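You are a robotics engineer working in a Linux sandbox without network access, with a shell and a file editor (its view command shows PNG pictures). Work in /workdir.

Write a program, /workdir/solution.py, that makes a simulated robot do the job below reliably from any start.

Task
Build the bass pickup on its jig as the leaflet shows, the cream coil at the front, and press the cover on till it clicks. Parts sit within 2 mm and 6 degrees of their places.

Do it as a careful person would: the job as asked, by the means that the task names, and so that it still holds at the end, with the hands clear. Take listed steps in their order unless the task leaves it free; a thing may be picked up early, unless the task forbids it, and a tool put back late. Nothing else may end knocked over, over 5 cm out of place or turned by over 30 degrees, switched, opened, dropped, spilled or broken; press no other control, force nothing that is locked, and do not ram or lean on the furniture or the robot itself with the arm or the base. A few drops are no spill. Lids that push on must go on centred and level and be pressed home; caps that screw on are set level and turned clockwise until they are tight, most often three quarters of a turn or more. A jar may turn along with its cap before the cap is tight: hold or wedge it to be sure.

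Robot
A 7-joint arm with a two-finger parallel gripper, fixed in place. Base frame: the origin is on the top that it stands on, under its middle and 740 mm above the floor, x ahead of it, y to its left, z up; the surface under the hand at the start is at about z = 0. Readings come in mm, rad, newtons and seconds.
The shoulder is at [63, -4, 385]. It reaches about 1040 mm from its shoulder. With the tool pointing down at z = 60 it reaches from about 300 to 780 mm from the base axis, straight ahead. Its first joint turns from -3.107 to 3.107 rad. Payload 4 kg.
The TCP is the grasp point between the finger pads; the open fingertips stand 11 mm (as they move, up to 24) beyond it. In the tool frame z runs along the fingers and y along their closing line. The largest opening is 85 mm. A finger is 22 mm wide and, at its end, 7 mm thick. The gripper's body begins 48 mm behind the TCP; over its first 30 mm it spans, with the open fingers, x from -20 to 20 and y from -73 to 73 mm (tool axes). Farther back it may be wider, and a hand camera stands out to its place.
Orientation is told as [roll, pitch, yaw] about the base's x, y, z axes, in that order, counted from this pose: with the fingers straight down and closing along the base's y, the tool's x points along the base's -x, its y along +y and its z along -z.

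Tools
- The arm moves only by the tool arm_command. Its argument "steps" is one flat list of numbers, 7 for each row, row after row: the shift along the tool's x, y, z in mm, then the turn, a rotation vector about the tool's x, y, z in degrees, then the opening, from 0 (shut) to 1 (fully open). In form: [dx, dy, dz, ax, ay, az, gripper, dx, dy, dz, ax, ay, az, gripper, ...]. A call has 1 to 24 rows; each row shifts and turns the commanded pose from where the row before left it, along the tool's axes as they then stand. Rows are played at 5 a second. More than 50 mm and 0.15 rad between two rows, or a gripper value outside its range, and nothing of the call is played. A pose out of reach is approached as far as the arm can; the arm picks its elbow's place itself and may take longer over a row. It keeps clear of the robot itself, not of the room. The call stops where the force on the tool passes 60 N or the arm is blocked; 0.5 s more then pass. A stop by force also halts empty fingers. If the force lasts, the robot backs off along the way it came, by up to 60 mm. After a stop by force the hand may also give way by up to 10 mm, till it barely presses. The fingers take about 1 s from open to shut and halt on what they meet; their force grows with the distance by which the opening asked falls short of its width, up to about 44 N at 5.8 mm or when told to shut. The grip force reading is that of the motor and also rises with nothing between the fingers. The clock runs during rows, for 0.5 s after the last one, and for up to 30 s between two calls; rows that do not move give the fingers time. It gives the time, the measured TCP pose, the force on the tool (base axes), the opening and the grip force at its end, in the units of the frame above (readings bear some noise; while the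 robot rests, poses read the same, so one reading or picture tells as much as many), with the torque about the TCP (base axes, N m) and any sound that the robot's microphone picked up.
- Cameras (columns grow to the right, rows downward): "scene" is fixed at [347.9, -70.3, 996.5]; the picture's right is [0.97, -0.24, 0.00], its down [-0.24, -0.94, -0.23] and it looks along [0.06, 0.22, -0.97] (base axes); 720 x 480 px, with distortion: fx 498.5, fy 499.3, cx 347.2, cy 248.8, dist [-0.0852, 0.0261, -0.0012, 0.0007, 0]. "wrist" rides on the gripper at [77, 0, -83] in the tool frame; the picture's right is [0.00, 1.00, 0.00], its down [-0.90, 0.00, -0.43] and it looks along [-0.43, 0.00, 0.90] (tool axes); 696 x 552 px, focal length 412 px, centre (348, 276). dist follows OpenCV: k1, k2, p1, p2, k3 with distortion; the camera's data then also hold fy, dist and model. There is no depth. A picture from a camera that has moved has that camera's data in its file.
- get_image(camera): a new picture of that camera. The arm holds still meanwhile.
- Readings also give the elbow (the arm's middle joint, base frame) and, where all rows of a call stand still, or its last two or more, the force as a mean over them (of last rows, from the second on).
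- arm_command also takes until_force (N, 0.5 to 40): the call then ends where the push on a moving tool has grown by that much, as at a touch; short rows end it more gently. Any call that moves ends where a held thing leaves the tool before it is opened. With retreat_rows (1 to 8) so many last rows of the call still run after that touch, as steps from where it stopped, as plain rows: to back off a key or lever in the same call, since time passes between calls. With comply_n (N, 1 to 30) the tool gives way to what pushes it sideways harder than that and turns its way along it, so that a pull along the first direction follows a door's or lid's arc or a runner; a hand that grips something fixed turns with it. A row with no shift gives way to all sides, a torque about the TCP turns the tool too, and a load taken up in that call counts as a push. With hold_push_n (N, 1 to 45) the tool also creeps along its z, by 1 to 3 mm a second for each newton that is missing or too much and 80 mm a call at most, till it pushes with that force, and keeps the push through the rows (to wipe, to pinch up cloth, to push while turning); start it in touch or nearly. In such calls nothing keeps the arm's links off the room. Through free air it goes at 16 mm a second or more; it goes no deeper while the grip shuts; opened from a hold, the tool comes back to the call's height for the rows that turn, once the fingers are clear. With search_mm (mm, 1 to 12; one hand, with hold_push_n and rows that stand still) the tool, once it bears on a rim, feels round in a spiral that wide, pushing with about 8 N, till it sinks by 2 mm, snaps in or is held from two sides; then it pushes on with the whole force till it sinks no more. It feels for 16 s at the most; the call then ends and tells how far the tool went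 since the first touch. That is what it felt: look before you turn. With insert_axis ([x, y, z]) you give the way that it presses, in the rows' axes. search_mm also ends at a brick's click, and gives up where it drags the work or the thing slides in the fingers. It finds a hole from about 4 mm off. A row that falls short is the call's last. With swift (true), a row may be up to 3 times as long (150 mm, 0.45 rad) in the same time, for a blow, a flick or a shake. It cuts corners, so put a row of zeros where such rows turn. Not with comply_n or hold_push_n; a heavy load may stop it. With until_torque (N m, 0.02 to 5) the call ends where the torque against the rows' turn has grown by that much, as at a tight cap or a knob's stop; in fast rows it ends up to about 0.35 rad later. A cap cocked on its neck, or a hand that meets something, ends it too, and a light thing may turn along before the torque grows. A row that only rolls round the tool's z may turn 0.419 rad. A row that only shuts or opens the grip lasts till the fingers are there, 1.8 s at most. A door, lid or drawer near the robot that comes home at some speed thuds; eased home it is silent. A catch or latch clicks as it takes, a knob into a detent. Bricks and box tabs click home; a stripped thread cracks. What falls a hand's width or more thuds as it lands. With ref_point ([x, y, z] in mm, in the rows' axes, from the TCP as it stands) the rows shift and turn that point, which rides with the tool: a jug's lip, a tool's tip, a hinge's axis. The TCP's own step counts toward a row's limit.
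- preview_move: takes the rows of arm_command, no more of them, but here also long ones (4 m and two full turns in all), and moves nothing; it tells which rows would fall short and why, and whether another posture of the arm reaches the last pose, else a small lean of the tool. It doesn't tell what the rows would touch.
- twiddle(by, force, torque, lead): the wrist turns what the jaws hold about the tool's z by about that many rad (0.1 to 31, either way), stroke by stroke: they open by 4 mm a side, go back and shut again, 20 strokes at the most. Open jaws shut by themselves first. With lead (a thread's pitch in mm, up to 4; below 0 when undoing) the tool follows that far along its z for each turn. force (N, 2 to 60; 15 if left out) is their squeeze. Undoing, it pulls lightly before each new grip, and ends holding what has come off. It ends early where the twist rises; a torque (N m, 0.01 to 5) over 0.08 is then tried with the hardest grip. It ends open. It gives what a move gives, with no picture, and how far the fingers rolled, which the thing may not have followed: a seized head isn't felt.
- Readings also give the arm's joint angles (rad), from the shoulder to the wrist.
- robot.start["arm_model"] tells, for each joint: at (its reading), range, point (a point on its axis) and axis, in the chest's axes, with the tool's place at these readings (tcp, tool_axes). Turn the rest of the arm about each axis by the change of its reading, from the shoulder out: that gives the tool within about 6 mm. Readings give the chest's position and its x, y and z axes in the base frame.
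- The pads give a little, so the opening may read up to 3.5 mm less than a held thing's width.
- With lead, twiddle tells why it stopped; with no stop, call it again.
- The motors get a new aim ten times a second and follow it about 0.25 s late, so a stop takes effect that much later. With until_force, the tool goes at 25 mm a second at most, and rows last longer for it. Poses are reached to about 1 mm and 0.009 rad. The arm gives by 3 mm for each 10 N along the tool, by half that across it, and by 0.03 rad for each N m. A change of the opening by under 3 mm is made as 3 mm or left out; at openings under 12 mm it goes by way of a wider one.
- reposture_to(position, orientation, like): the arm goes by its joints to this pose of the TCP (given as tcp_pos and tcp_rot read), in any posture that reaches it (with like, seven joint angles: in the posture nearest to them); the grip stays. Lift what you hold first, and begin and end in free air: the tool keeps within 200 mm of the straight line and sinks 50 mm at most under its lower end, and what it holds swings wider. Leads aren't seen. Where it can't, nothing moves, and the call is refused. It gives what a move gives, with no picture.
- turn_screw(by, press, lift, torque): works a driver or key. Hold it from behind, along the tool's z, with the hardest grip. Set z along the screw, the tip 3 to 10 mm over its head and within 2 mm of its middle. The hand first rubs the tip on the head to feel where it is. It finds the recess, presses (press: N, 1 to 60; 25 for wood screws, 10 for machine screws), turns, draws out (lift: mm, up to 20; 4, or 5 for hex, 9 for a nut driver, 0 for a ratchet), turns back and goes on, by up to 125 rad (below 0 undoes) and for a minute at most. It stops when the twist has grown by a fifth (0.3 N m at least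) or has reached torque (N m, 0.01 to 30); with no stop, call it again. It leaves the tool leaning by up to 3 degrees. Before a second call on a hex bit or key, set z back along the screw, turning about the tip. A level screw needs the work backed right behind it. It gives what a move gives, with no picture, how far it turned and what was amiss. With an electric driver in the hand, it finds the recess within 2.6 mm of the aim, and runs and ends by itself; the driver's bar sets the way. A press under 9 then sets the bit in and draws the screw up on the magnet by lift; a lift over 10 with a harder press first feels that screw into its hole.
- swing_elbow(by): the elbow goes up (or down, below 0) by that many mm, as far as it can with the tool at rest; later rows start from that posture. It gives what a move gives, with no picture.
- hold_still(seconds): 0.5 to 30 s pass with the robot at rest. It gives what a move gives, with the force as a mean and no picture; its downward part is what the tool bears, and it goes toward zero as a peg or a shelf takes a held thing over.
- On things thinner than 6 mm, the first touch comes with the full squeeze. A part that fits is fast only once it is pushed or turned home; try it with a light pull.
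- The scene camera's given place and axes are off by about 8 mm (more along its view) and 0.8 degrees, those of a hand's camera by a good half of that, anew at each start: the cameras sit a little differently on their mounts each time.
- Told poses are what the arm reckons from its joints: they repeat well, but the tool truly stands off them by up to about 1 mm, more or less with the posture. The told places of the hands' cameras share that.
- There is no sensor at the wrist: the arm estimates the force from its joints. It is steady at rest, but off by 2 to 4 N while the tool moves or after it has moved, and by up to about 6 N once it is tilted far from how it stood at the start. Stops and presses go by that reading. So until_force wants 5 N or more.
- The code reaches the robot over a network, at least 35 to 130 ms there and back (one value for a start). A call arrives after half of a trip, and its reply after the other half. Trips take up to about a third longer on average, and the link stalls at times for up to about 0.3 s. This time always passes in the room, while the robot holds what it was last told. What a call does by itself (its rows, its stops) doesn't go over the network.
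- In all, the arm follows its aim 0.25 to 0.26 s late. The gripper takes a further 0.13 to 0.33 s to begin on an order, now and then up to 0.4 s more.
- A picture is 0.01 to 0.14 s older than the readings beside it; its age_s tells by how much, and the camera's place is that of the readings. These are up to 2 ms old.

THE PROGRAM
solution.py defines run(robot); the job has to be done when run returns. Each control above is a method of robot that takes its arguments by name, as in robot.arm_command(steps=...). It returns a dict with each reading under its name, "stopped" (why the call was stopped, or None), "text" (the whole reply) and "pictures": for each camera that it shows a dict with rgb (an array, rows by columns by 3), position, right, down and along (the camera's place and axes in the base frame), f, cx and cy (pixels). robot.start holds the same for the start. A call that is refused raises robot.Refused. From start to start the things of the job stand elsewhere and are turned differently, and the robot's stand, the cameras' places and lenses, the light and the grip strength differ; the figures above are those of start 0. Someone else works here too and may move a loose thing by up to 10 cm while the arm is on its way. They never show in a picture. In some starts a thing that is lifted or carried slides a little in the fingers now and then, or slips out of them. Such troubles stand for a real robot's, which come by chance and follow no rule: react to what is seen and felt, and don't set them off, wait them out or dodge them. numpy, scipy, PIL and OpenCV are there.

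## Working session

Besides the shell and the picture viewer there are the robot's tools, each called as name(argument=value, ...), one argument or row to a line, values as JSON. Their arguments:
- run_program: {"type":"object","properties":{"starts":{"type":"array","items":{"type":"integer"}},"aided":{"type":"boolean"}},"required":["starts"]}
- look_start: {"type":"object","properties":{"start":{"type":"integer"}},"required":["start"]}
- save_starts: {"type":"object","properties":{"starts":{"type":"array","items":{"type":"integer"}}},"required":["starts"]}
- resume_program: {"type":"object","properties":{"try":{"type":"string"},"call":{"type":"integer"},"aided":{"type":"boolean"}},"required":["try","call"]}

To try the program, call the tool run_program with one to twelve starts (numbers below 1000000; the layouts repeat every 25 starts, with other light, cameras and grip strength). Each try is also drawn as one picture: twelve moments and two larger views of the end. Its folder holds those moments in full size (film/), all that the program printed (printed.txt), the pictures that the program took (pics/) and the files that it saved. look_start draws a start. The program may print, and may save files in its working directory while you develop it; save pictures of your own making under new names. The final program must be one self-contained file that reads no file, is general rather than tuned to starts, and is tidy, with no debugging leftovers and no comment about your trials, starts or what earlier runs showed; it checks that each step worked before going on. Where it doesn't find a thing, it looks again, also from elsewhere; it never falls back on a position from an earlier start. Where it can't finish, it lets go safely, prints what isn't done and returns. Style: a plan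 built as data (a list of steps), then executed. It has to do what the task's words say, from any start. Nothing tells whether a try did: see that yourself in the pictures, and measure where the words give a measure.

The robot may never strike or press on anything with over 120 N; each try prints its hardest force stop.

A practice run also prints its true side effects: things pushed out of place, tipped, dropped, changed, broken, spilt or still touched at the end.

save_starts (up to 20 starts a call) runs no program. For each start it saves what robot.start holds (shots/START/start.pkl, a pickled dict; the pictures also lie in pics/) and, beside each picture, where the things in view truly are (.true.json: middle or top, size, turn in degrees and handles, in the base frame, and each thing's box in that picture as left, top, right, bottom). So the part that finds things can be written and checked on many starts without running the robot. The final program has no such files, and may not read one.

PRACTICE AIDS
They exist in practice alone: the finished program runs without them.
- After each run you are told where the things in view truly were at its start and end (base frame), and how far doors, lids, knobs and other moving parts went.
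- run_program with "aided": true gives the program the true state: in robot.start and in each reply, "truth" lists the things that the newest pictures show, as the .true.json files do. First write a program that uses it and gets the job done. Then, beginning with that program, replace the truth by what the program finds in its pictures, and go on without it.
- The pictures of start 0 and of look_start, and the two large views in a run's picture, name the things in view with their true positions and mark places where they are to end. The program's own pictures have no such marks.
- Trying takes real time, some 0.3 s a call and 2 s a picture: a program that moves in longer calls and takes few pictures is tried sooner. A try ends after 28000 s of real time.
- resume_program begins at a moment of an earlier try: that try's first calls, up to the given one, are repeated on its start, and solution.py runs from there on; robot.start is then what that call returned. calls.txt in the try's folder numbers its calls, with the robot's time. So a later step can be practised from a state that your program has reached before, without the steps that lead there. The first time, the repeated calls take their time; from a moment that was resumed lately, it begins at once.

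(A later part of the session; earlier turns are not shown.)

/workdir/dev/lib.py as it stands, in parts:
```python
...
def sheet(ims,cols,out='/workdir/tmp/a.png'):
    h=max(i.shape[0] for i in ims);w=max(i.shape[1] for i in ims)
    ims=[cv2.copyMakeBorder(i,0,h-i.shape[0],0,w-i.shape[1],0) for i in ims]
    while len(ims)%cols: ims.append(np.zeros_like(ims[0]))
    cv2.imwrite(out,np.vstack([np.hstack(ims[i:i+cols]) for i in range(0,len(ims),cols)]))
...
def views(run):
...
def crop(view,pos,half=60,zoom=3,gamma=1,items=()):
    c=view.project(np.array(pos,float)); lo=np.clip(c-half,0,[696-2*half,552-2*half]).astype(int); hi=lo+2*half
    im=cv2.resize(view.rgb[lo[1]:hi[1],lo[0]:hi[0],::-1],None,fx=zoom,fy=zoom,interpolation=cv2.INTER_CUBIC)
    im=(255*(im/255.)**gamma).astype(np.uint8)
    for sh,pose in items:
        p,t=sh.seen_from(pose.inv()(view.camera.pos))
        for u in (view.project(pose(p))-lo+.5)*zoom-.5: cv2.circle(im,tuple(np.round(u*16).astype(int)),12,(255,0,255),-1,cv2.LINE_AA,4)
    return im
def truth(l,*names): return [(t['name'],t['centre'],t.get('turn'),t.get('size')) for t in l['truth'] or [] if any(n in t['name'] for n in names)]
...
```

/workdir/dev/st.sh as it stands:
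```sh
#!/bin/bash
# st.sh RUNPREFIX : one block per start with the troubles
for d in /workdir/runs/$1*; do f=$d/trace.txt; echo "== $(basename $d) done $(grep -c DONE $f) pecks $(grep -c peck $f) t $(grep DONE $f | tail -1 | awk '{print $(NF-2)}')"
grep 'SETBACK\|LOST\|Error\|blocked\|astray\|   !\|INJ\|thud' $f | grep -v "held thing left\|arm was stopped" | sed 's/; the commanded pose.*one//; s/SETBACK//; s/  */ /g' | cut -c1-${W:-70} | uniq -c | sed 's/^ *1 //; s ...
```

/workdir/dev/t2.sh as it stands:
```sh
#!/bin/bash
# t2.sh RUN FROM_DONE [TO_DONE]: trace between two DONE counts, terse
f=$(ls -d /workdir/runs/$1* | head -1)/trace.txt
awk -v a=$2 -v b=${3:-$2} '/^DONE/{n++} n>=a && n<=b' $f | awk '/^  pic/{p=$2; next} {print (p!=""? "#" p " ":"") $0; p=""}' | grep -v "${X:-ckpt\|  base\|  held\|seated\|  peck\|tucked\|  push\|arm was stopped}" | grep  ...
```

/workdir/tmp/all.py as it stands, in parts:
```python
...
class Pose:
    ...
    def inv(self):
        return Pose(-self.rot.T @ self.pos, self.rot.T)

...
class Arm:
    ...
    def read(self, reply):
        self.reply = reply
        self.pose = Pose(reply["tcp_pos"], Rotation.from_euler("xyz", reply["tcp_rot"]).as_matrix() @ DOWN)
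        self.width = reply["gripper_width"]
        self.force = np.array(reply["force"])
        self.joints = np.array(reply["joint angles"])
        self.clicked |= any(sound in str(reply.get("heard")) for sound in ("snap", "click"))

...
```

View /workdir/runs/029_start104/film.png

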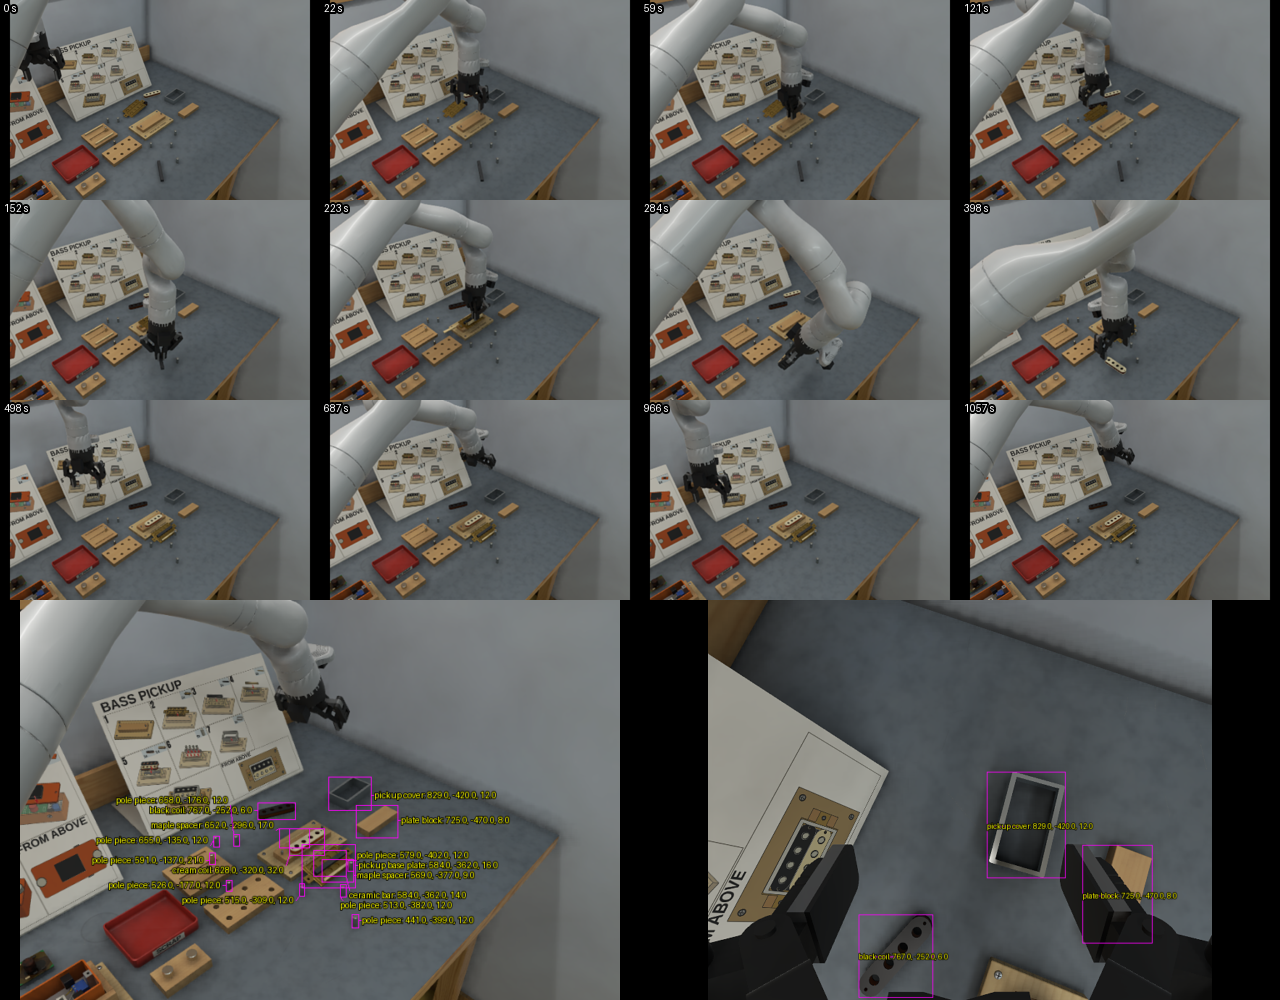

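```bash
cd /workdir && grep -n "" runs/029_start104/trace.txt | awk -F: '/DONE spacer into the back/{f=1} f' | head -50 | cut -c1-160; grep -n "" runs/029_start104/trace.txt | grep -B22 "DONE spacer into the back" | cut -c1-160
cat > tmp/q.py <<'E'
exec(open('/workdir/dev/lib.py').read())
V,L=views('029_start104')
j=L[0]['jig']
for k in range(47,58):
    print(k,L[k]['reply']['time'],[(n,c) for n,c,_,_ in truth(L[k],'plate','bar','spacer','cream') if 'block' not in n])
sheet([crop(V[k],j((0,0,30)),150,1.4) for k in (48,49,54,55,56,57)],3)
E
python tmp/q.py
```

```text
194:DONE spacer into the back channel 361.5 call 169
195:  pic 51 t 366.8
196:again cream coil [(np.float64(0.93), '(857.74 -314.60 0.91 | 0.00 0.00 117.39)', np.True_), (np.float64(0.39), '(862.08 -322.97 0.92 | 0.00 0.00 117.36)', n
197:take cream coil tool (853.18 -305.81 28.68 | 0.00 40.00 117.39) held (-10.26 0.00 27.64 | 180.00 40.00 180.00) 22.6 35 False
198:  shut (0.21 0.43 0.99 | 0.07 -0.39 -0.08) 22.4 35.0
199:  pic 52 t 376.4
200:  held (0.02 -0.07 0.15 | 0.01 -0.24 0.02) 0.86
201:aside (424.74 -325.30 0.60 | 0.00 0.00 48.27)
202:  down [ 0.43  0.49 -0.1 ] [-0.4  1.5  0.8]
203:  pic 53 t 401.0
204:again cream coil [(np.float64(0.95), '(425.69 -323.94 0.56 | 0.00 0.00 48.43)', np.True_)]
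205:take cream coil tool (425.69 -323.94 26.81 | 0.00 0.00 -131.57) held (0.00 0.00 26.25 | 180.00 0.00 -0.00) 22.6 35 True
206:  shut (-0.18 0.01 0.69 | -0.17 -0.23 -0.03) 22.4 35.1
207:  pic 54 t 414.3
208:  held (-0.09 0.06 0.10 | -0.02 0.29 0.13) 0.82
209:  base [ 0.21 -0.45  0.31] (0.34 -0.16 0.30 | -0.00 -0.01 0.04) 0.24
210:  ckpt 191
211:  peck (0, 0) [ 0.05 -0.05 -3.83] [ 0.5 -0.9  0. ]
212:  pic 55 t 425.2
213:  base [-0.01  0.1   0.01] (0.03 0.54 -0.02 | -0.01 0.01 -0.07) 0.35
214:  seated (0.31 0.06 5.02 | -0.05 0.10 -0.02) 0.39 [0.31 0.07 5.09]
215:  pic 56 t 429.1
216:  base [-0.15 -0.38  0.05] (0.42 -0.31 0.02 | -0.01 0.01 0.03) 0.28
217:  seated (0.10 0.03 2.10 | -0.01 0.58 -0.16) 0.35 [0.13 0.14 2.45]
218:  astray (4.27 -1.27 -3.74 | -5.53 1.11 -0.39) 0.42
219:SETBACK the cream coil is not on its seat
220:  pic 57 t 432.8
221:  pic 58 t 434.7
222:  pic 59 t 436.8
223:  pic 60 t 438.7
224:   stock cover 0.89 (829.31 -419.85 0.81 | 0.00 0.00 -40.23)
225:   stock slotted block 0.88 (569.59 -114.22 1.07 | 0.00 0.00 -44.73)
226:   stock plate block 0.89 (725.34 -470.44 -0.20 | 0.00 0.00 -45.02)
227:   stock tray 0.69 (427.87 -56.56 -0.87 | 0.00 0.00 -44.93)
228:   stock black coil 0.70 (767.55 -252.55 0.50 | 0.00 0.00 113.14)
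229:   stock pole piece 0.74 (527.03 -176.63 0.43 | 0.00 0.00 -45.05)
230:   stock pole piece 0.71 (655.41 -134.76 0.46 | 0.00 0.00 -45.05)
231:   stock pole piece 0.71 (591.72 -136.79 9.20 | 0.00 0.00 -45.05)
232:   stock pole piece 0.70 (658.81 -176.14 0.22 | 0.00 0.00 -45.05)
233:   stock pole block 0.93 (491.33 -208.10 0.76 | 0.00 0.00 -44.99)
234:   stock pole piece 0.78 (441.38 -399.14 0.79 | 0.00 0.00 -45.05)
235:   stock pole piece 0.77 (514.00 -382.45 0.75 | 0.00 0.00 -45.05)
236:   stock pole piece 0.75 (515.83 -309.55 0.85 | 0.00 0.00 -45.05)
237:   stock pole piece 0.72 (580.00 -402.73 0.92 | 0.00 0.00 -45.05)
238:  pic 61 t 447.1
239:  base [-0.07 -0.12 -0.07] (0.03 0.31 -0.11 | 0.00 0.00 0.03) 0.33
240:  seated (0.13 -0.01 5.17 | 0.03 0.03 0.01) 0.40 [0.13 0.02 5.2 ]
241:  pic 62 t 449.9
242:  pic 63 t 451.9
243:  pic 64 t 454.1
172:   stock pole piece 0.71 (591.72 -136.79 9.20 | 0.00 0.00 -45.05)
173:   stock pole piece 0.70 (658.81 -176.14 0.22 | 0.00 0.00 -45.05)
174:   stock pole block 0.93 (491.33 -208.10 0.76 | 0.00 0.00 -44.99)
175:   stock spacer 0.89 (466.47 -300.05 0.64 | 0.00 0.00 -43.02)
176:   stock pole piece 0.79 (515.80 -309.38 0.63 | 0.00 0.00 -45.05)
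177:   stock pole piece 0.78 (441.38 -399.14 0.79 | 0.00 0.00 -45.05)
178:   stock pole piece 0.77 (514.00 -382.45 0.75 | 0.00 0.00 -45.05)
179:  pic 47 t 332.6
180:again spacer [(np.float64(0.89), '(466.40 -300.09 0.61 | 0.00 0.00 136.91)', np.True_)]
181:take spacer tool (466.40 -300.09 30.30 | 0.00 0.00 136.91) held (0.00 0.00 29.69 | 180.00 0.00 -0.00) 4.9 17 True
182:  shut (0.19 0.49 0.70 | 0.00 -0.11 -0.20) 4.8 33.4
183:  pic 48 t 344.0
184:  held (0.10 0.03 -0.03 | -0.01 -0.58 0.01) 0.84
185:  base [ 0.25  0.34 -0.21] (-0.06 0.96 -0.25 | 0.00 0.00 0.08) 0.24
186:  ckpt 162
187:  tucked [ 0.48 -0.65 -3.58] [1.2 1.  1.3]
188:  pic 49 t 357.7
189:  base [0.01 0.18 0.1 ] (-0.00 0.56 0.08 | -0.00 0.00 -0.09) 0.34
190:  seated (0.09 -0.11 4.64 | -0.09 0.02 0.01) 0.46 [0.09 0.12 4.66]
191:  pic 50 t 361.5
192:  base [ 0.01 -0.09  0.  ] (0.10 0.03 -0.01 | -0.01 -0.01 0.02) 0.25
193:  seated (-0.06 -0.36 -0.24 | 0.06 1.58 -0.01) 0.44 [0.07 0.36 1.36]
194:DONE spacer into the back channel 361.5 call 169
47 332.6 [('pickup base plate', [584.0, -362.0, 16.0]), ('ceramic bar', [584.0, -362.0, 14.0]), ('maple spacer', [466.0, -300.0, 5.0]), ('cream coil', [857.0, -315.0, 6.0]), ('maple spacer', [569.0, -377.0, 9.0])]
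48 344.0 [('pickup base plate', [584.0, -362.0, 16.0]), ('ceramic bar', [584.0, -362.0, 14.0]), ('maple spacer', [651.0, -296.0, 45.0]), ('cream coil', [857.0, -315.0, 6.0]), ('maple spacer', [569.0, -377.0, 9.0])]
49 357.7 [('pickup base plate', [584.0, -362.0, 16.0]), ('ceramic bar', [584.0, -362.0, 14.0]), ('maple spacer', [652.0, -296.0, 17.0]), ('cream coil', [857.0, -315.0, 6.0]), ('maple spacer', [569.0, -377.0, 9.0])]
50 361.5 [('pickup base plate', [584.0, -362.0, 16.0]), ('ceramic bar', [584.0, -362.0, 14.0]), ('maple spacer', [652.0, -296.0, 17.0]), ('cream coil', [857.0, -315.0, 6.0]), ('maple spacer', [569.0, -377.0, 9.0])]
51 366.8 [('pickup base plate', [584.0, -362.0, 16.0]), ('ceramic bar', [584.0, -362.0, 14.0]), ('maple spacer', [652.0, -296.0, 17.0]), ('cream coil', [857.0, -315.0, 6.0]), ('maple spacer', [569.0, -377.0, 9.0])]
52 376.4 [('pickup base plate', [584.0, -362.0, 16.0]), ('ceramic bar', [584.0, -362.0, 14.0]), ('maple spacer', [652.0, -296.0, 17.0]), ('cream coil', [848.0, -297.0, 55.0]), ('maple spacer', [569.0, -377.0, 9.0])]
53 401.0 [('pickup base plate', [584.0, -362.0, 16.0]), ('ceramic bar', [584.0, -362.0, 14.0]), ('maple spacer', [652.0, -296.0, 17.0]), ('cream coil', [425.0, -324.0, 6.0]), ('maple spacer', [569.0, -377.0, 9.0])]
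54 414.3 [('pickup base plate', [584.0, -362.0, 16.0]), ('ceramic bar', [584.0, -362.0, 14.0]), ('maple spacer', [652.0, -296.0, 17.0]), ('cream coil', [628.0, -320.0, 59.0]), ('maple spacer', [569.0, -377.0, 9.0])]
55 425.2 [('pickup base plate', [584.0, -362.0, 16.0]), ('ceramic bar', [584.0, -362.0, 14.0]), ('maple spacer', [652.0, -296.0, 17.0]), ('cream coil', [628.0, -320.0, 32.0]), ('maple spacer', [569.0, -377.0, 9.0])]
56 429.1 [('pickup base plate', [584.0, -362.0, 16.0]), ('ceramic bar', [584.0, -362.0, 14.0]), ('maple spacer', [652.0, -296.0, 17.0]), ('cream coil', [628.0, -320.0, 32.0]), ('maple spacer', [569.0, -377.0, 9.0])]
57 432.8 [('pickup base plate', [584.0, -362.0, 16.0]), ('ceramic bar', [584.0, -362.0, 14.0]), ('maple spacer', [652.0, -296.0, 17.0]), ('cream coil', [628.0, -320.0, 32.0]), ('maple spacer', [569.0, -377.0, 9.0])]
```

View /workdir/tmp/a.png

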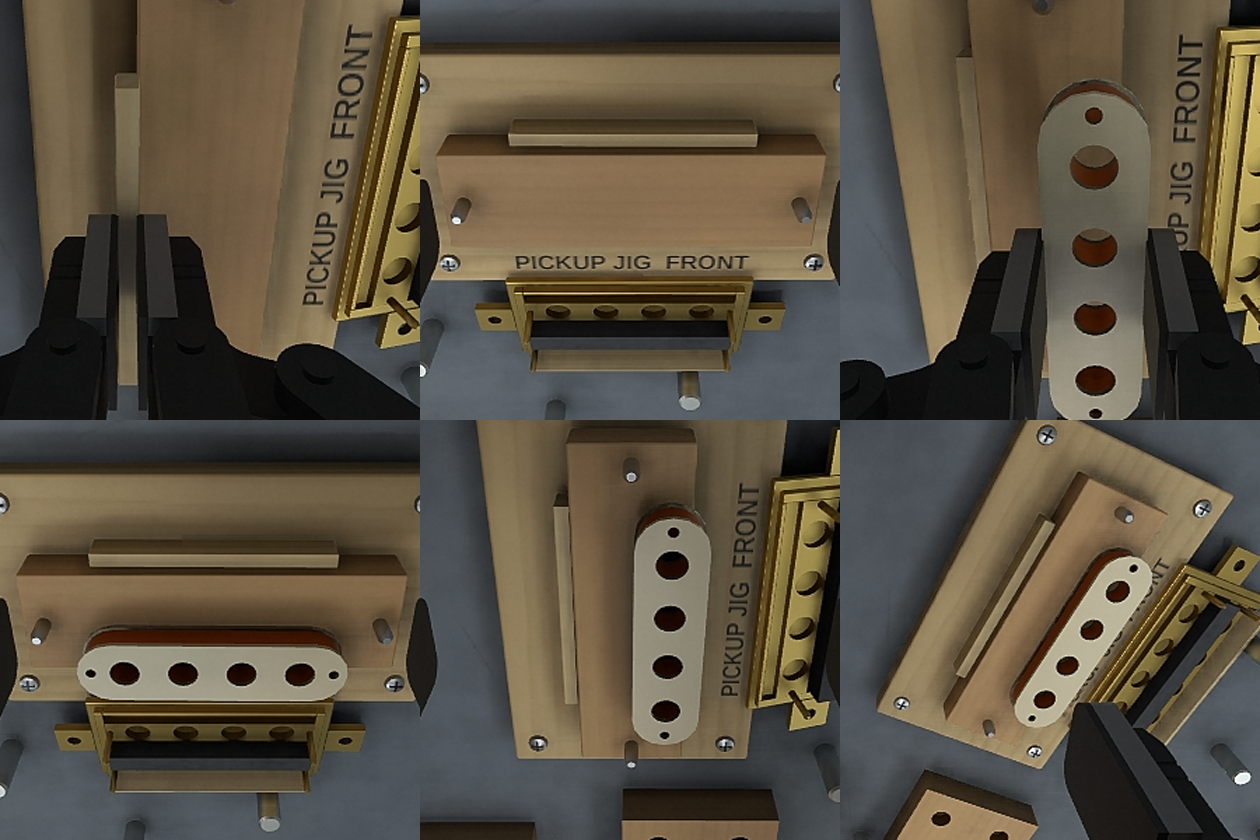

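```bash
cd /workdir && cat > tmp/q.py <<'E'
exec(open('/workdir/dev/lib.py').read())
V,L=views('029_start104')
j=L[0]['jig']
last=None
for k in range(19,50):
    r=[(n[:12],c,t) for n,c,t,_ in truth(L[k],'plate','bar','spacer') if 'block' not in n]
    print(k,L[k]['reply']['time'],np.round(j.inv()(V[k].tool.pos)),r)
sheet([crop(V[k],j((0,0,30)),200,1.05) for k in (36,37,38,39,43,44)],3)
E
python tmp/q.py; grep -n "" runs/029_start104/trace.txt | sed -n '/pic 35 /,/pic 44 /p' | cut -c1-200
```

```text
19 99.9 [ 14. 122.  87.] [('pickup base ', [708.0, -246.0, 15.0], None), ('ceramic bar', [402.0, -340.0, 5.0], None), ('maple spacer', [545.0, -138.0, 14.0], None), ('maple spacer', [593.0, -90.0, 14.0], None)]
20 104.7 [ -7. 193. 161.] [('pickup base ', [708.0, -246.0, 15.0], None), ('ceramic bar', [402.0, -340.0, 5.0], None), ('maple spacer', [545.0, -138.0, 14.0], None), ('maple spacer', [593.0, -90.0, 14.0], None)]
21 106.6 [ 76. 112. 161.] [('pickup base ', [708.0, -246.0, 15.0], None), ('ceramic bar', [402.0, -340.0, 5.0], None), ('maple spacer', [545.0, -138.0, 14.0], None), ('maple spacer', [593.0, -90.0, 14.0], None)]
22 108.5 [ 23.  41. 164.] [('pickup base ', [708.0, -246.0, 15.0], None), ('ceramic bar', [402.0, -340.0, 5.0], None), ('maple spacer', [545.0, -138.0, 14.0], None), ('maple spacer', [593.0, -90.0, 14.0], None)]
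23 110.4 [-62. 126. 163.] [('pickup base ', [708.0, -246.0, 15.0], None), ('ceramic bar', [402.0, -340.0, 5.0], None), ('maple spacer', [545.0, -138.0, 14.0], None), ('maple spacer', [593.0, -90.0, 14.0], None)]
24 120.6 [  2. 100.  82.] [('pickup base ', [708.0, -246.0, 15.0], None), ('ceramic bar', [402.0, -340.0, 5.0], None), ('maple spacer', [545.0, -138.0, 14.0], None), ('maple spacer', [593.0, -90.0, 14.0], None)]
25 131.1 [-0. 11. 64.] [('pickup base ', [636.0, -311.0, 53.0], None), ('ceramic bar', [402.0, -340.0, 5.0], None), ('maple spacer', [545.0, -138.0, 14.0], None), ('maple spacer', [593.0, -90.0, 14.0], None)]
26 139.7 [-0. 41. 95.] [('pickup base ', [636.0, -312.0, 36.0], None), ('ceramic bar', [402.0, -340.0, 5.0], None), ('maple spacer', [545.0, -138.0, 14.0], None), ('maple spacer', [593.0, -90.0, 14.0], None)]
27 143.0 [-145. -186.   84.] [('pickup base ', [636.0, -312.0, 36.0], None), ('ceramic bar', [402.0, -340.0, 5.0], None), ('maple spacer', [545.0, -138.0, 14.0], None), ('maple spacer', [593.0, -90.0, 14.0], None)]
28 155.0 [ 0. -0. 68.] [('pickup base ', [636.0, -312.0, 36.0], None), ('ceramic bar', [637.0, -311.0, 44.0], None), ('maple spacer', [545.0, -138.0, 14.0], None), ('maple spacer', [593.0, -90.0, 14.0], None)]
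29 168.3 [ 0. 40. 96.] [('pickup base ', [637.0, -311.0, 36.0], None), ('ceramic bar', [637.0, -312.0, 34.0], None), ('maple spacer', [545.0, -138.0, 14.0], None), ('maple spacer', [593.0, -90.0, 14.0], None)]
30 172.5 [-187.   58.   95.] [('pickup base ', [637.0, -311.0, 36.0], None), ('ceramic bar', [637.0, -312.0, 34.0], None), ('maple spacer', [545.0, -138.0, 14.0], None), ('maple spacer', [593.0, -90.0, 14.0], None)]
31 191.7 [-72.  98. 164.] [('pickup base ', [637.0, -311.0, 36.0], None), ('ceramic bar', [637.0, -312.0, 34.0], None), ('maple spacer', [605.0, -238.0, 15.0], None), ('maple spacer', [592.0, -90.0, 14.0], None)]
32 193.6 [ 13.  11. 164.] [('pickup base ', [637.0, -311.0, 36.0], None), ('ceramic bar', [637.0, -312.0, 34.0], None), ('maple spacer', [605.0, -238.0, 15.0], None), ('maple spacer', [592.0, -90.0, 14.0], None)]
33 195.5 [-72. -74. 164.] [('pickup base ', [637.0, -311.0, 36.0], None), ('ceramic bar', [637.0, -312.0, 34.0], None), ('maple spacer', [605.0, -238.0, 15.0], None), ('maple spacer', [592.0, -90.0, 14.0], None)]
34 197.4 [-157.   12.  164.] [('pickup base ', [637.0, -311.0, 36.0], None), ('ceramic bar', [637.0, -312.0, 34.0], None), ('maple spacer', [605.0, -238.0, 15.0], None), ('maple spacer', [592.0, -90.0, 14.0], None)]
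35 211.6 [-188.  125.   93.] [('pickup base ', [637.0, -311.0, 36.0], None), ('ceramic bar', [637.0, -312.0, 34.0], None), ('maple spacer', [605.0, -238.0, 15.0], None), ('maple spacer', [592.0, -90.0, 14.0], None)]
36 223.3 [  0. -21.  70.] [('pickup base ', [637.0, -311.0, 36.0], None), ('ceramic bar', [637.0, -312.0, 34.0], None), ('maple spacer', [605.0, -238.0, 15.0], None), ('maple spacer', [621.0, -326.0, 45.0], None)]
37 237.0 [ 0. 40. 95.] [('pickup base ', [636.0, -312.0, 36.0], None), ('ceramic bar', [636.0, -312.0, 34.0], None), ('maple spacer', [605.0, -238.0, 15.0], None), ('maple spacer', [622.0, -327.0, 34.0], None)]
38 241.3 [-82.  30.  90.] [('pickup base ', [636.0, -312.0, 36.0], None), ('ceramic bar', [636.0, -312.0, 34.0], None), ('maple spacer', [605.0, -238.0, 15.0], None), ('maple spacer', [622.0, -327.0, 34.0], None)]
39 251.0 [-83.  30.  93.] [('pickup base ', [584.0, -362.0, 16.0], None), ('ceramic bar', [584.0, -362.0, 14.0], None), ('maple spacer', [604.0, -238.0, 71.0], None), ('maple spacer', [569.0, -377.0, 9.0], None)]
40 268.7 [-170. -174.   45.] [('pickup base ', [584.0, -362.0, 16.0], None), ('ceramic bar', [584.0, -362.0, 14.0], None), ('maple spacer', [426.0, -270.0, 3.0], None), ('maple spacer', [569.0, -377.0, 9.0], None)]
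41 277.7 [-173. -153.   59.] [('pickup base ', [584.0, -362.0, 16.0], None), ('ceramic bar', [584.0, -362.0, 14.0], None), ('maple spacer', [411.0, -289.0, 45.0], None), ('maple spacer', [569.0, -377.0, 9.0], None)]
42 296.1 [-180. -161.   85.] [('pickup base ', [584.0, -362.0, 16.0], None), ('ceramic bar', [584.0, -362.0, 14.0], None), ('maple spacer', [393.0, -300.0, 5.0], None), ('maple spacer', [569.0, -377.0, 9.0], None)]
43 314.6 [-126.  -25.  164.] [('pickup base ', [584.0, -362.0, 16.0], None), ('ceramic bar', [584.0, -362.0, 14.0], None), ('maple spacer', [466.0, -300.0, 5.0], None), ('maple spacer', [569.0, -377.0, 9.0], None)]
44 316.5 [ -40. -110.  163.] [('pickup base ', [584.0, -362.0, 16.0], None), ('ceramic bar', [584.0, -362.0, 14.0], None), ('maple spacer', [466.0, -300.0, 5.0], None), ('maple spacer', [569.0, -377.0, 9.0], None)]
45 318.4 [-125. -196.  163.] [('pickup base ', [584.0, -362.0, 16.0], None), ('ceramic bar', [584.0, -362.0, 14.0], None), ('maple spacer', [466.0, -300.0, 5.0], None), ('maple spacer', [569.0, -377.0, 9.0], None)]
46 320.3 [-210. -111.  164.] [('pickup base ', [584.0, -362.0, 16.0], None), ('ceramic bar', [584.0, -362.0, 14.0], None), ('maple spacer', [466.0, -300.0, 5.0], None), ('maple spacer', [569.0, -377.0, 9.0], None)]
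47 332.6 [-128. -113.   85.] [('pickup base ', [584.0, -362.0, 16.0], None), ('ceramic bar', [584.0, -362.0, 14.0], None), ('maple spacer', [466.0, -300.0, 5.0], None), ('maple spacer', [569.0, -377.0, 9.0], None)]
48 344.0 [-1. 22. 70.] [('pickup base ', [584.0, -362.0, 16.0], None), ('ceramic bar', [584.0, -362.0, 14.0], None), ('maple spacer', [651.0, -296.0, 45.0], None), ('maple spacer', [569.0, -377.0, 9.0], None)]
49 357.7 [ 1. 40. 95.] [('pickup base ', [584.0, -362.0, 16.0], None), ('ceramic bar', [584.0, -362.0, 14.0], None), ('maple spacer', [652.0, -296.0, 17.0], None), ('maple spacer', [569.0, -377.0, 9.0], None)]
123:  pic 35 t 211.6
124:again spacer [(np.float64(0.89), '(593.11 -89.82 9.62 | 0.00 0.00 135.33)', np.True_), (np.float64(0.82), '(593.11 -89.83 9.64 | 0.00 0.00 135.33)', np.True_)]
125:take spacer tool (593.11 -89.82 39.30 | 0.00 0.00 135.33) held (0.00 0.00 29.69 | 180.00 0.00 -0.00) 4.9 12.5 True
126:  shut (-0.34 0.93 0.09 | -0.11 -0.06 0.06) 5.2 33.1
127:  pic 36 t 223.3
128:  held (-0.09 0.07 -0.03 | -0.01 -0.16 0.01) 0.74
129:  base [-0.01 -0.28 -0.11] (0.27 0.24 -0.07 | -0.01 -0.00 0.05) 0.63
130:  ckpt 108
131:  tucked [ 0.17 -1.26 -0.23] [-1.5 -0.5  4.9]
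132:  pic 37 t 237.0
133:  base [-0.19  0.23 -0.17] (0.09 -0.44 0.01 | -0.01 0.01 0.01) 0.82
134:  seated (0.40 -0.03 0.16 | 0.03 0.01 0.07) 0.89 [0.41 0.08 0.16]
135:DONE spacer into the front channel 237.0 call 113
136:  pic 38 t 241.3
137:again flat spacer [(np.float64(0.85), '(604.99 -237.52 12.19 | -0.00 0.00 129.24)', np.True_), (np.float64(0.73), '(604.98 -237.52 12.19 | 0.00 0.00 129.24)', np.True_)]
138:take flat spacer tool (599.93 -231.32 35.18 | -0.00 0.00 129.24) held (8.00 0.00 22.99 | 180.00 0.00 180.00) 9.9 22 False
139:  shut (-0.43 0.26 1.42 | -0.11 0.12 -0.15) 10.0 35.6
140:  pic 39 t 251.0
141:  held (0.01 0.07 0.02 | -0.01 0.61 0.06) 0.75
142:aside (424.78 -268.73 0.60 | 0.00 0.00 143.62)
143:  down [ 0.74 -0.76 -0.07] [0.2 0.4 1.1]
144:  pic 40 t 268.7
145:again flat spacer [(np.float64(0.9), '(426.12 -269.67 0.59 | 0.00 0.00 143.71)', np.True_), (np.float64(0.81), '(426.12 -269.67 0.60 | -0.00 -0.00 143.71)', np.True_)]
146:take flat spacer tool (421.34 -276.19 16.05 | 0.00 58.00 -126.29) held (-4.12 -0.00 17.95 | 148.00 0.00 -90.00) 80.8 85 False
147:  shut (0.01 0.25 1.25 | -0.03 -0.10 -0.06) 80.9 35.1
148:  pic 41 t 277.7
149:  held (0.00 1.86 -0.65 | 0.36 0.00 -0.01) 0.93
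150:aside (396.48 -296.99 0.60 | 0.00 0.00 -41.43)
151:  down [-0.37 -0.94  0.29] [-1.4 -1.1  2.4]
152:  pic 42 t 296.1
153:again spacer [(np.float64(0.9), '(394.08 -300.47 0.58 | 0.00 0.00 138.78)', np.True_)]
154:take spacer tool (394.08 -300.47 30.27 | 0.00 0.00 138.78) held (0.00 0.00 29.69 | 180.00 0.00 -0.00) 4.9 17 True
155:  shut (-0.05 0.27 -0.17 | -0.23 0.11 -0.18) 4.8 33.4
156:INJ carry spacer [-128. -111.   99.]
157:SETBACK the arm was stopped on its way
158:LOST spacer [ 467.68 -299.4   100.  ] [ 578.3 -297.    99.8]
159:  pic 43 t 314.6
160:  pic 44 t 316.5
```

View /workdir/tmp/a.png

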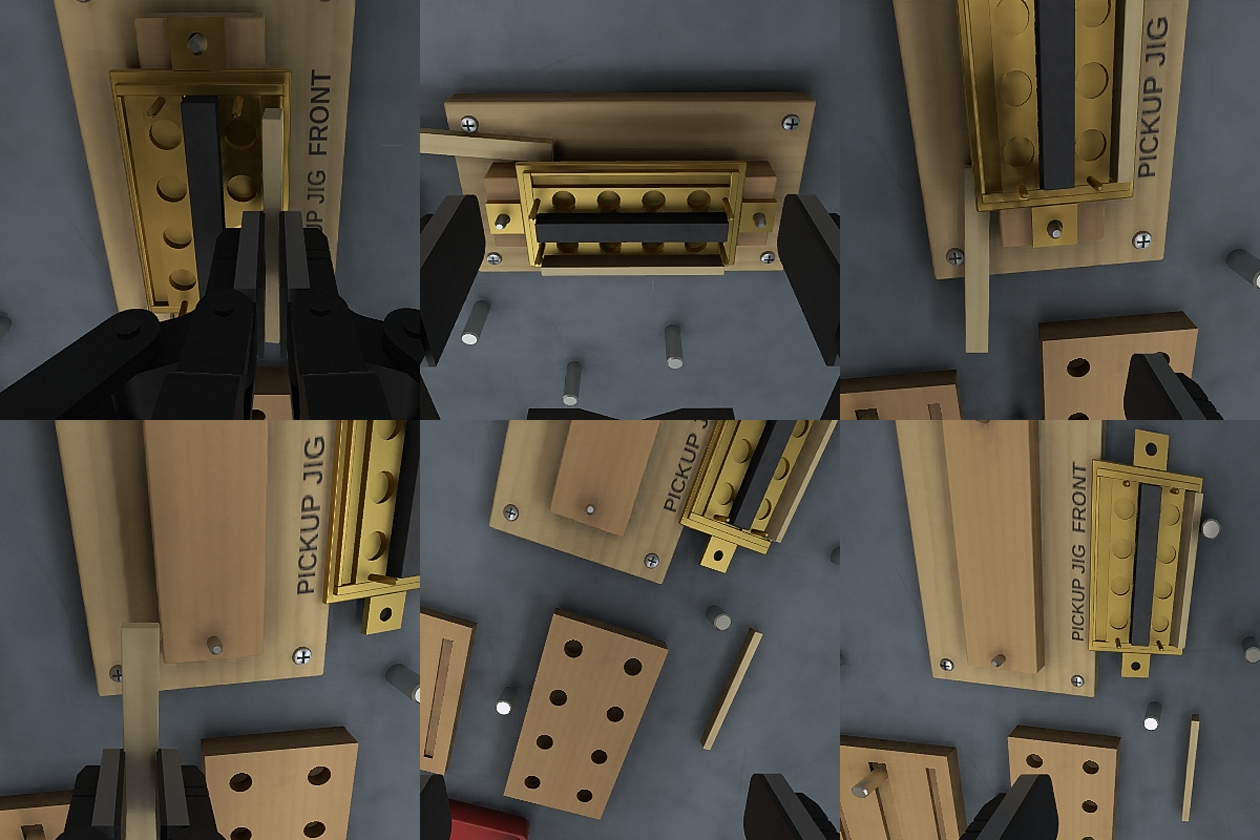

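```bash
cd /workdir && N=30 dev/st.sh 029_start109; grep -n "no way" runs/029_start109/trace.txt | head -2; S=.. W=140 dev/t2.sh 029_start109 $(grep -c DONE runs/029_start109/trace.txt) | head -24; cat dev/kin.py
```

```text
== 029_start109 done 13 pecks 10 t 794.7
INJ carry bar [ 8. -177. 101.];LOST bar [327.15 52.14 100. ] [325. 158.3 100.4];the bar is not where it was;INJ carry spacer [ 113. -100. 101.];LOST spacer [432.74 128.85 100. ] [347.5 188.8 100.6];INJ spacer 54;LOST spacer [441.01 128.95 84.59] [440.4 129.3 104.9];blocked by pole piece;INJ cream coil 26;LOST cream coil [450.25 337.59 51.86] [450.2 337.9 71.3];INJ black coil 50;LOST black coil [364.56 346. 80.78] [364.2 345.8 100.8];INJ pole piece 51;LOST pole piece [302.01 365.5 88.17] [301.6 365.9 108.4];INJ pole piece 46;LOST pole piece [138.15 265.8 86.04] [138. 266.2 106.8];the lying pole piece is not where it was;14  no way to grasp the lying pole piece;
465:SETBACK no way to grasp the lying pole piece
476:SETBACK no way to grasp the lying pole piece
DONE pole into hole 3 of the black coil 794.7 call 404
!! no way to grasp the lying pole
!! no way to grasp the lying pole
!! no way to grasp the lying pole
!! no way to grasp the lying pole
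!! no way to grasp the lying pole
!! no way to grasp the lying pole
!! no way to grasp the lying pole
!! no way to grasp the lying pole
!! no way to grasp the lying pole
!! no way to grasp the lying pole
!! no way to grasp the lying pole
!! no way to grasp the lying pole
!! no way to grasp the lying pole
!! no way to grasp the lying pole


# ---------------------------------------------------------------- the arm's build

AXIS = np.array([60.0, 0.0])
SHOULDER_HEIGHT, UPPER_ARM, FOREARM, HAND = 385.0, 420.8, 314.4, 309.5
WRIST_SPAN = (256.0, 727.0)
WRIST_BENT = 0.22
FULL_OPENING, NARROW, EMPTY = 85.0, 12.5, 0.5
CAMERA = Pose((77.0, 0.0, -83.0), np.array([[0, 1, 0], [-0.9024, 0, -0.4309], [-0.4309, 0, 0.9024]]).T)


def block(hx, hy, top, foot=0.0, x=0.0, y=0.0):
    """A box as its low and high corner."""
    return (x - hx, y - hy, foot), (x + hx, y + hy, top)


def corners_of(boxes):
    return np.array([[(x, y, z) for x in box[:, 0] for y in box[:, 1] for z in box[:, 2]] for box in np.array(boxes)])


def skin_of(boxes, pitch):
    """Points on the faces of boxes, at most a pitch apart."""
    points = []
    for low, high in np.array(boxes, float):
        grid = np.stack(np.meshgrid(*(np.linspace(a, b, math.ceil(abs(b - a) / pitch) + 1) for a, b in zip(low, high))), -1)
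        points.append(grid[((grid == low) | (grid == high)).any(-1)])
    return np.vstack(points)


def inside(boxes, points, margin=0.0):
    return ((points > boxes[:, :1] - margin) & (points < boxes[:, 1:] + margin)).all(2).any(0)


def tip_reach(width):
    """How far the fingertips stand beyond the TCP at this opening."""
    return 24.0 - 57.2 + math.sqrt(57.2 ** 2 - (width / 2 - 6) ** 2)


def finger_boxes(width):
    half, tip = width / 2, tip_reach(width)
    return np.array([box for side in (1, -1) for box in (
        block(11, 3.5, tip, tip - 38, y=side * (half + 3.5)),
        block(7.5, 3.5, tip - 3, tip - 45, y=side * (half + 10.5)),
        block(20, 10, tip - 38, tip - 56, y=side * (half + 11)),
        block(20, 25, tip - 50, -75, y=side * (half + 26)))])


@functools.lru_cache(None)
def finger_skin(width, opening):
    """Points round the space that the ends of the fingers sweep as they shut from an opening to a width."""
    half, sweep, tip = width / 2, (opening - width) / 4, tip_reach(width)
    return skin_of([box for side in SIDES for box in (
        block(11, 3.5 + sweep, tip, tip - 38, y=side * (half + 3.5 + sweep)),
        block(7.5, 3, tip - 4, tip - 38, y=side * (opening / 2 + 10)))], 3.0)


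@functools.lru_cache(None)
def hand_skin(opening):
    """Points round the hand behind its fingers: linkage, body, wrist and camera."""
    return skin_of([block(20, 38 + 0.41 * opening, -25, -78), block(32, 40, -52, -78), block(42, 45, -78, -HAND),
                    block(20, 20, -66, -115, x=80), block(45, 48, -140, -185, x=40)], 16.0)


STAND_BOXES = np.array([block(101, 169, 104, 73, x=21, y=48), block(28, 28, 700, 104, x=-15, y=165),
                        block(48, 48, 400, 0, x=60)])


def azimuth(pos):
    return math.atan2(pos[1] - AXIS[1], pos[0] - AXIS[0])


def polar(pose):
    """A tool pose as azimuth, radius, height, lean (two numbers) and twist about the first joint."""
    bearing = azimuth(pose.pos)
    local = turn_z(-bearing) @ pose.rot @ DOWN
    lean = unit(np.cross(UP, local[:, 2])) * math.acos(min(1.0, local[2, 2]))
    twist = Pose(rot=turn(-lean) @ local).yaw % (2 * math.pi) - 2 * math.pi
    return np.array([bearing, np.linalg.norm(pose.pos[:2] - AXIS), pose.pos[2], lean[0], lean[1], twist])


def from_polar(bearing, radius, z, lean_x, lean_y, twist):
    return Pose((AXIS[0] + radius * math.cos(bearing), AXIS[1] + radius * math.sin(bearing), z),
                turn_z(bearing) @ turn([lean_x, lean_y, 0]) @ turn_z(twist) @ DOWN)


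def posture(pose):
    """The joint angles, elbow up, for a tool pose; None out of reach, near a joint's end, or where the wrist might flip."""
    wrist = pose((0, 0, -HAND))
    out, up = np.linalg.norm(wrist[:2] - AXIS), wrist[2] - SHOULDER_HEIGHT
    span = math.hypot(out, up)
    if not WRIST_SPAN[0] < span < WRIST_SPAN[1] or out < 150:
        return None
    elbow = math.acos((span ** 2 - UPPER_ARM ** 2 - FOREARM ** 2) / (2 * UPPER_ARM * FOREARM))
    shoulder = math.atan2(out, up) - math.acos((UPPER_ARM ** 2 + span ** 2 - FOREARM ** 2) / (2 * UPPER_ARM * span))
    hand = turn([0, -shoulder - elbow, 0]) @ turn_z(-azimuth(wrist)) @ pose.rot
    if hand[0, 2] < WRIST_BENT or hand[2, 2] < math.cos(1.95):
        return None
    swivel = math.atan2(hand[1, 2], hand[0, 2])
    hand = turn_z(-swivel) @ hand
    roll = wrap(math.pi - math.atan2(hand[1, 0], hand[1, 1]))
    return np.array([azimuth(wrist), shoulder, 0.0, elbow, -swivel, math.acos(hand[2, 2]), roll])
```

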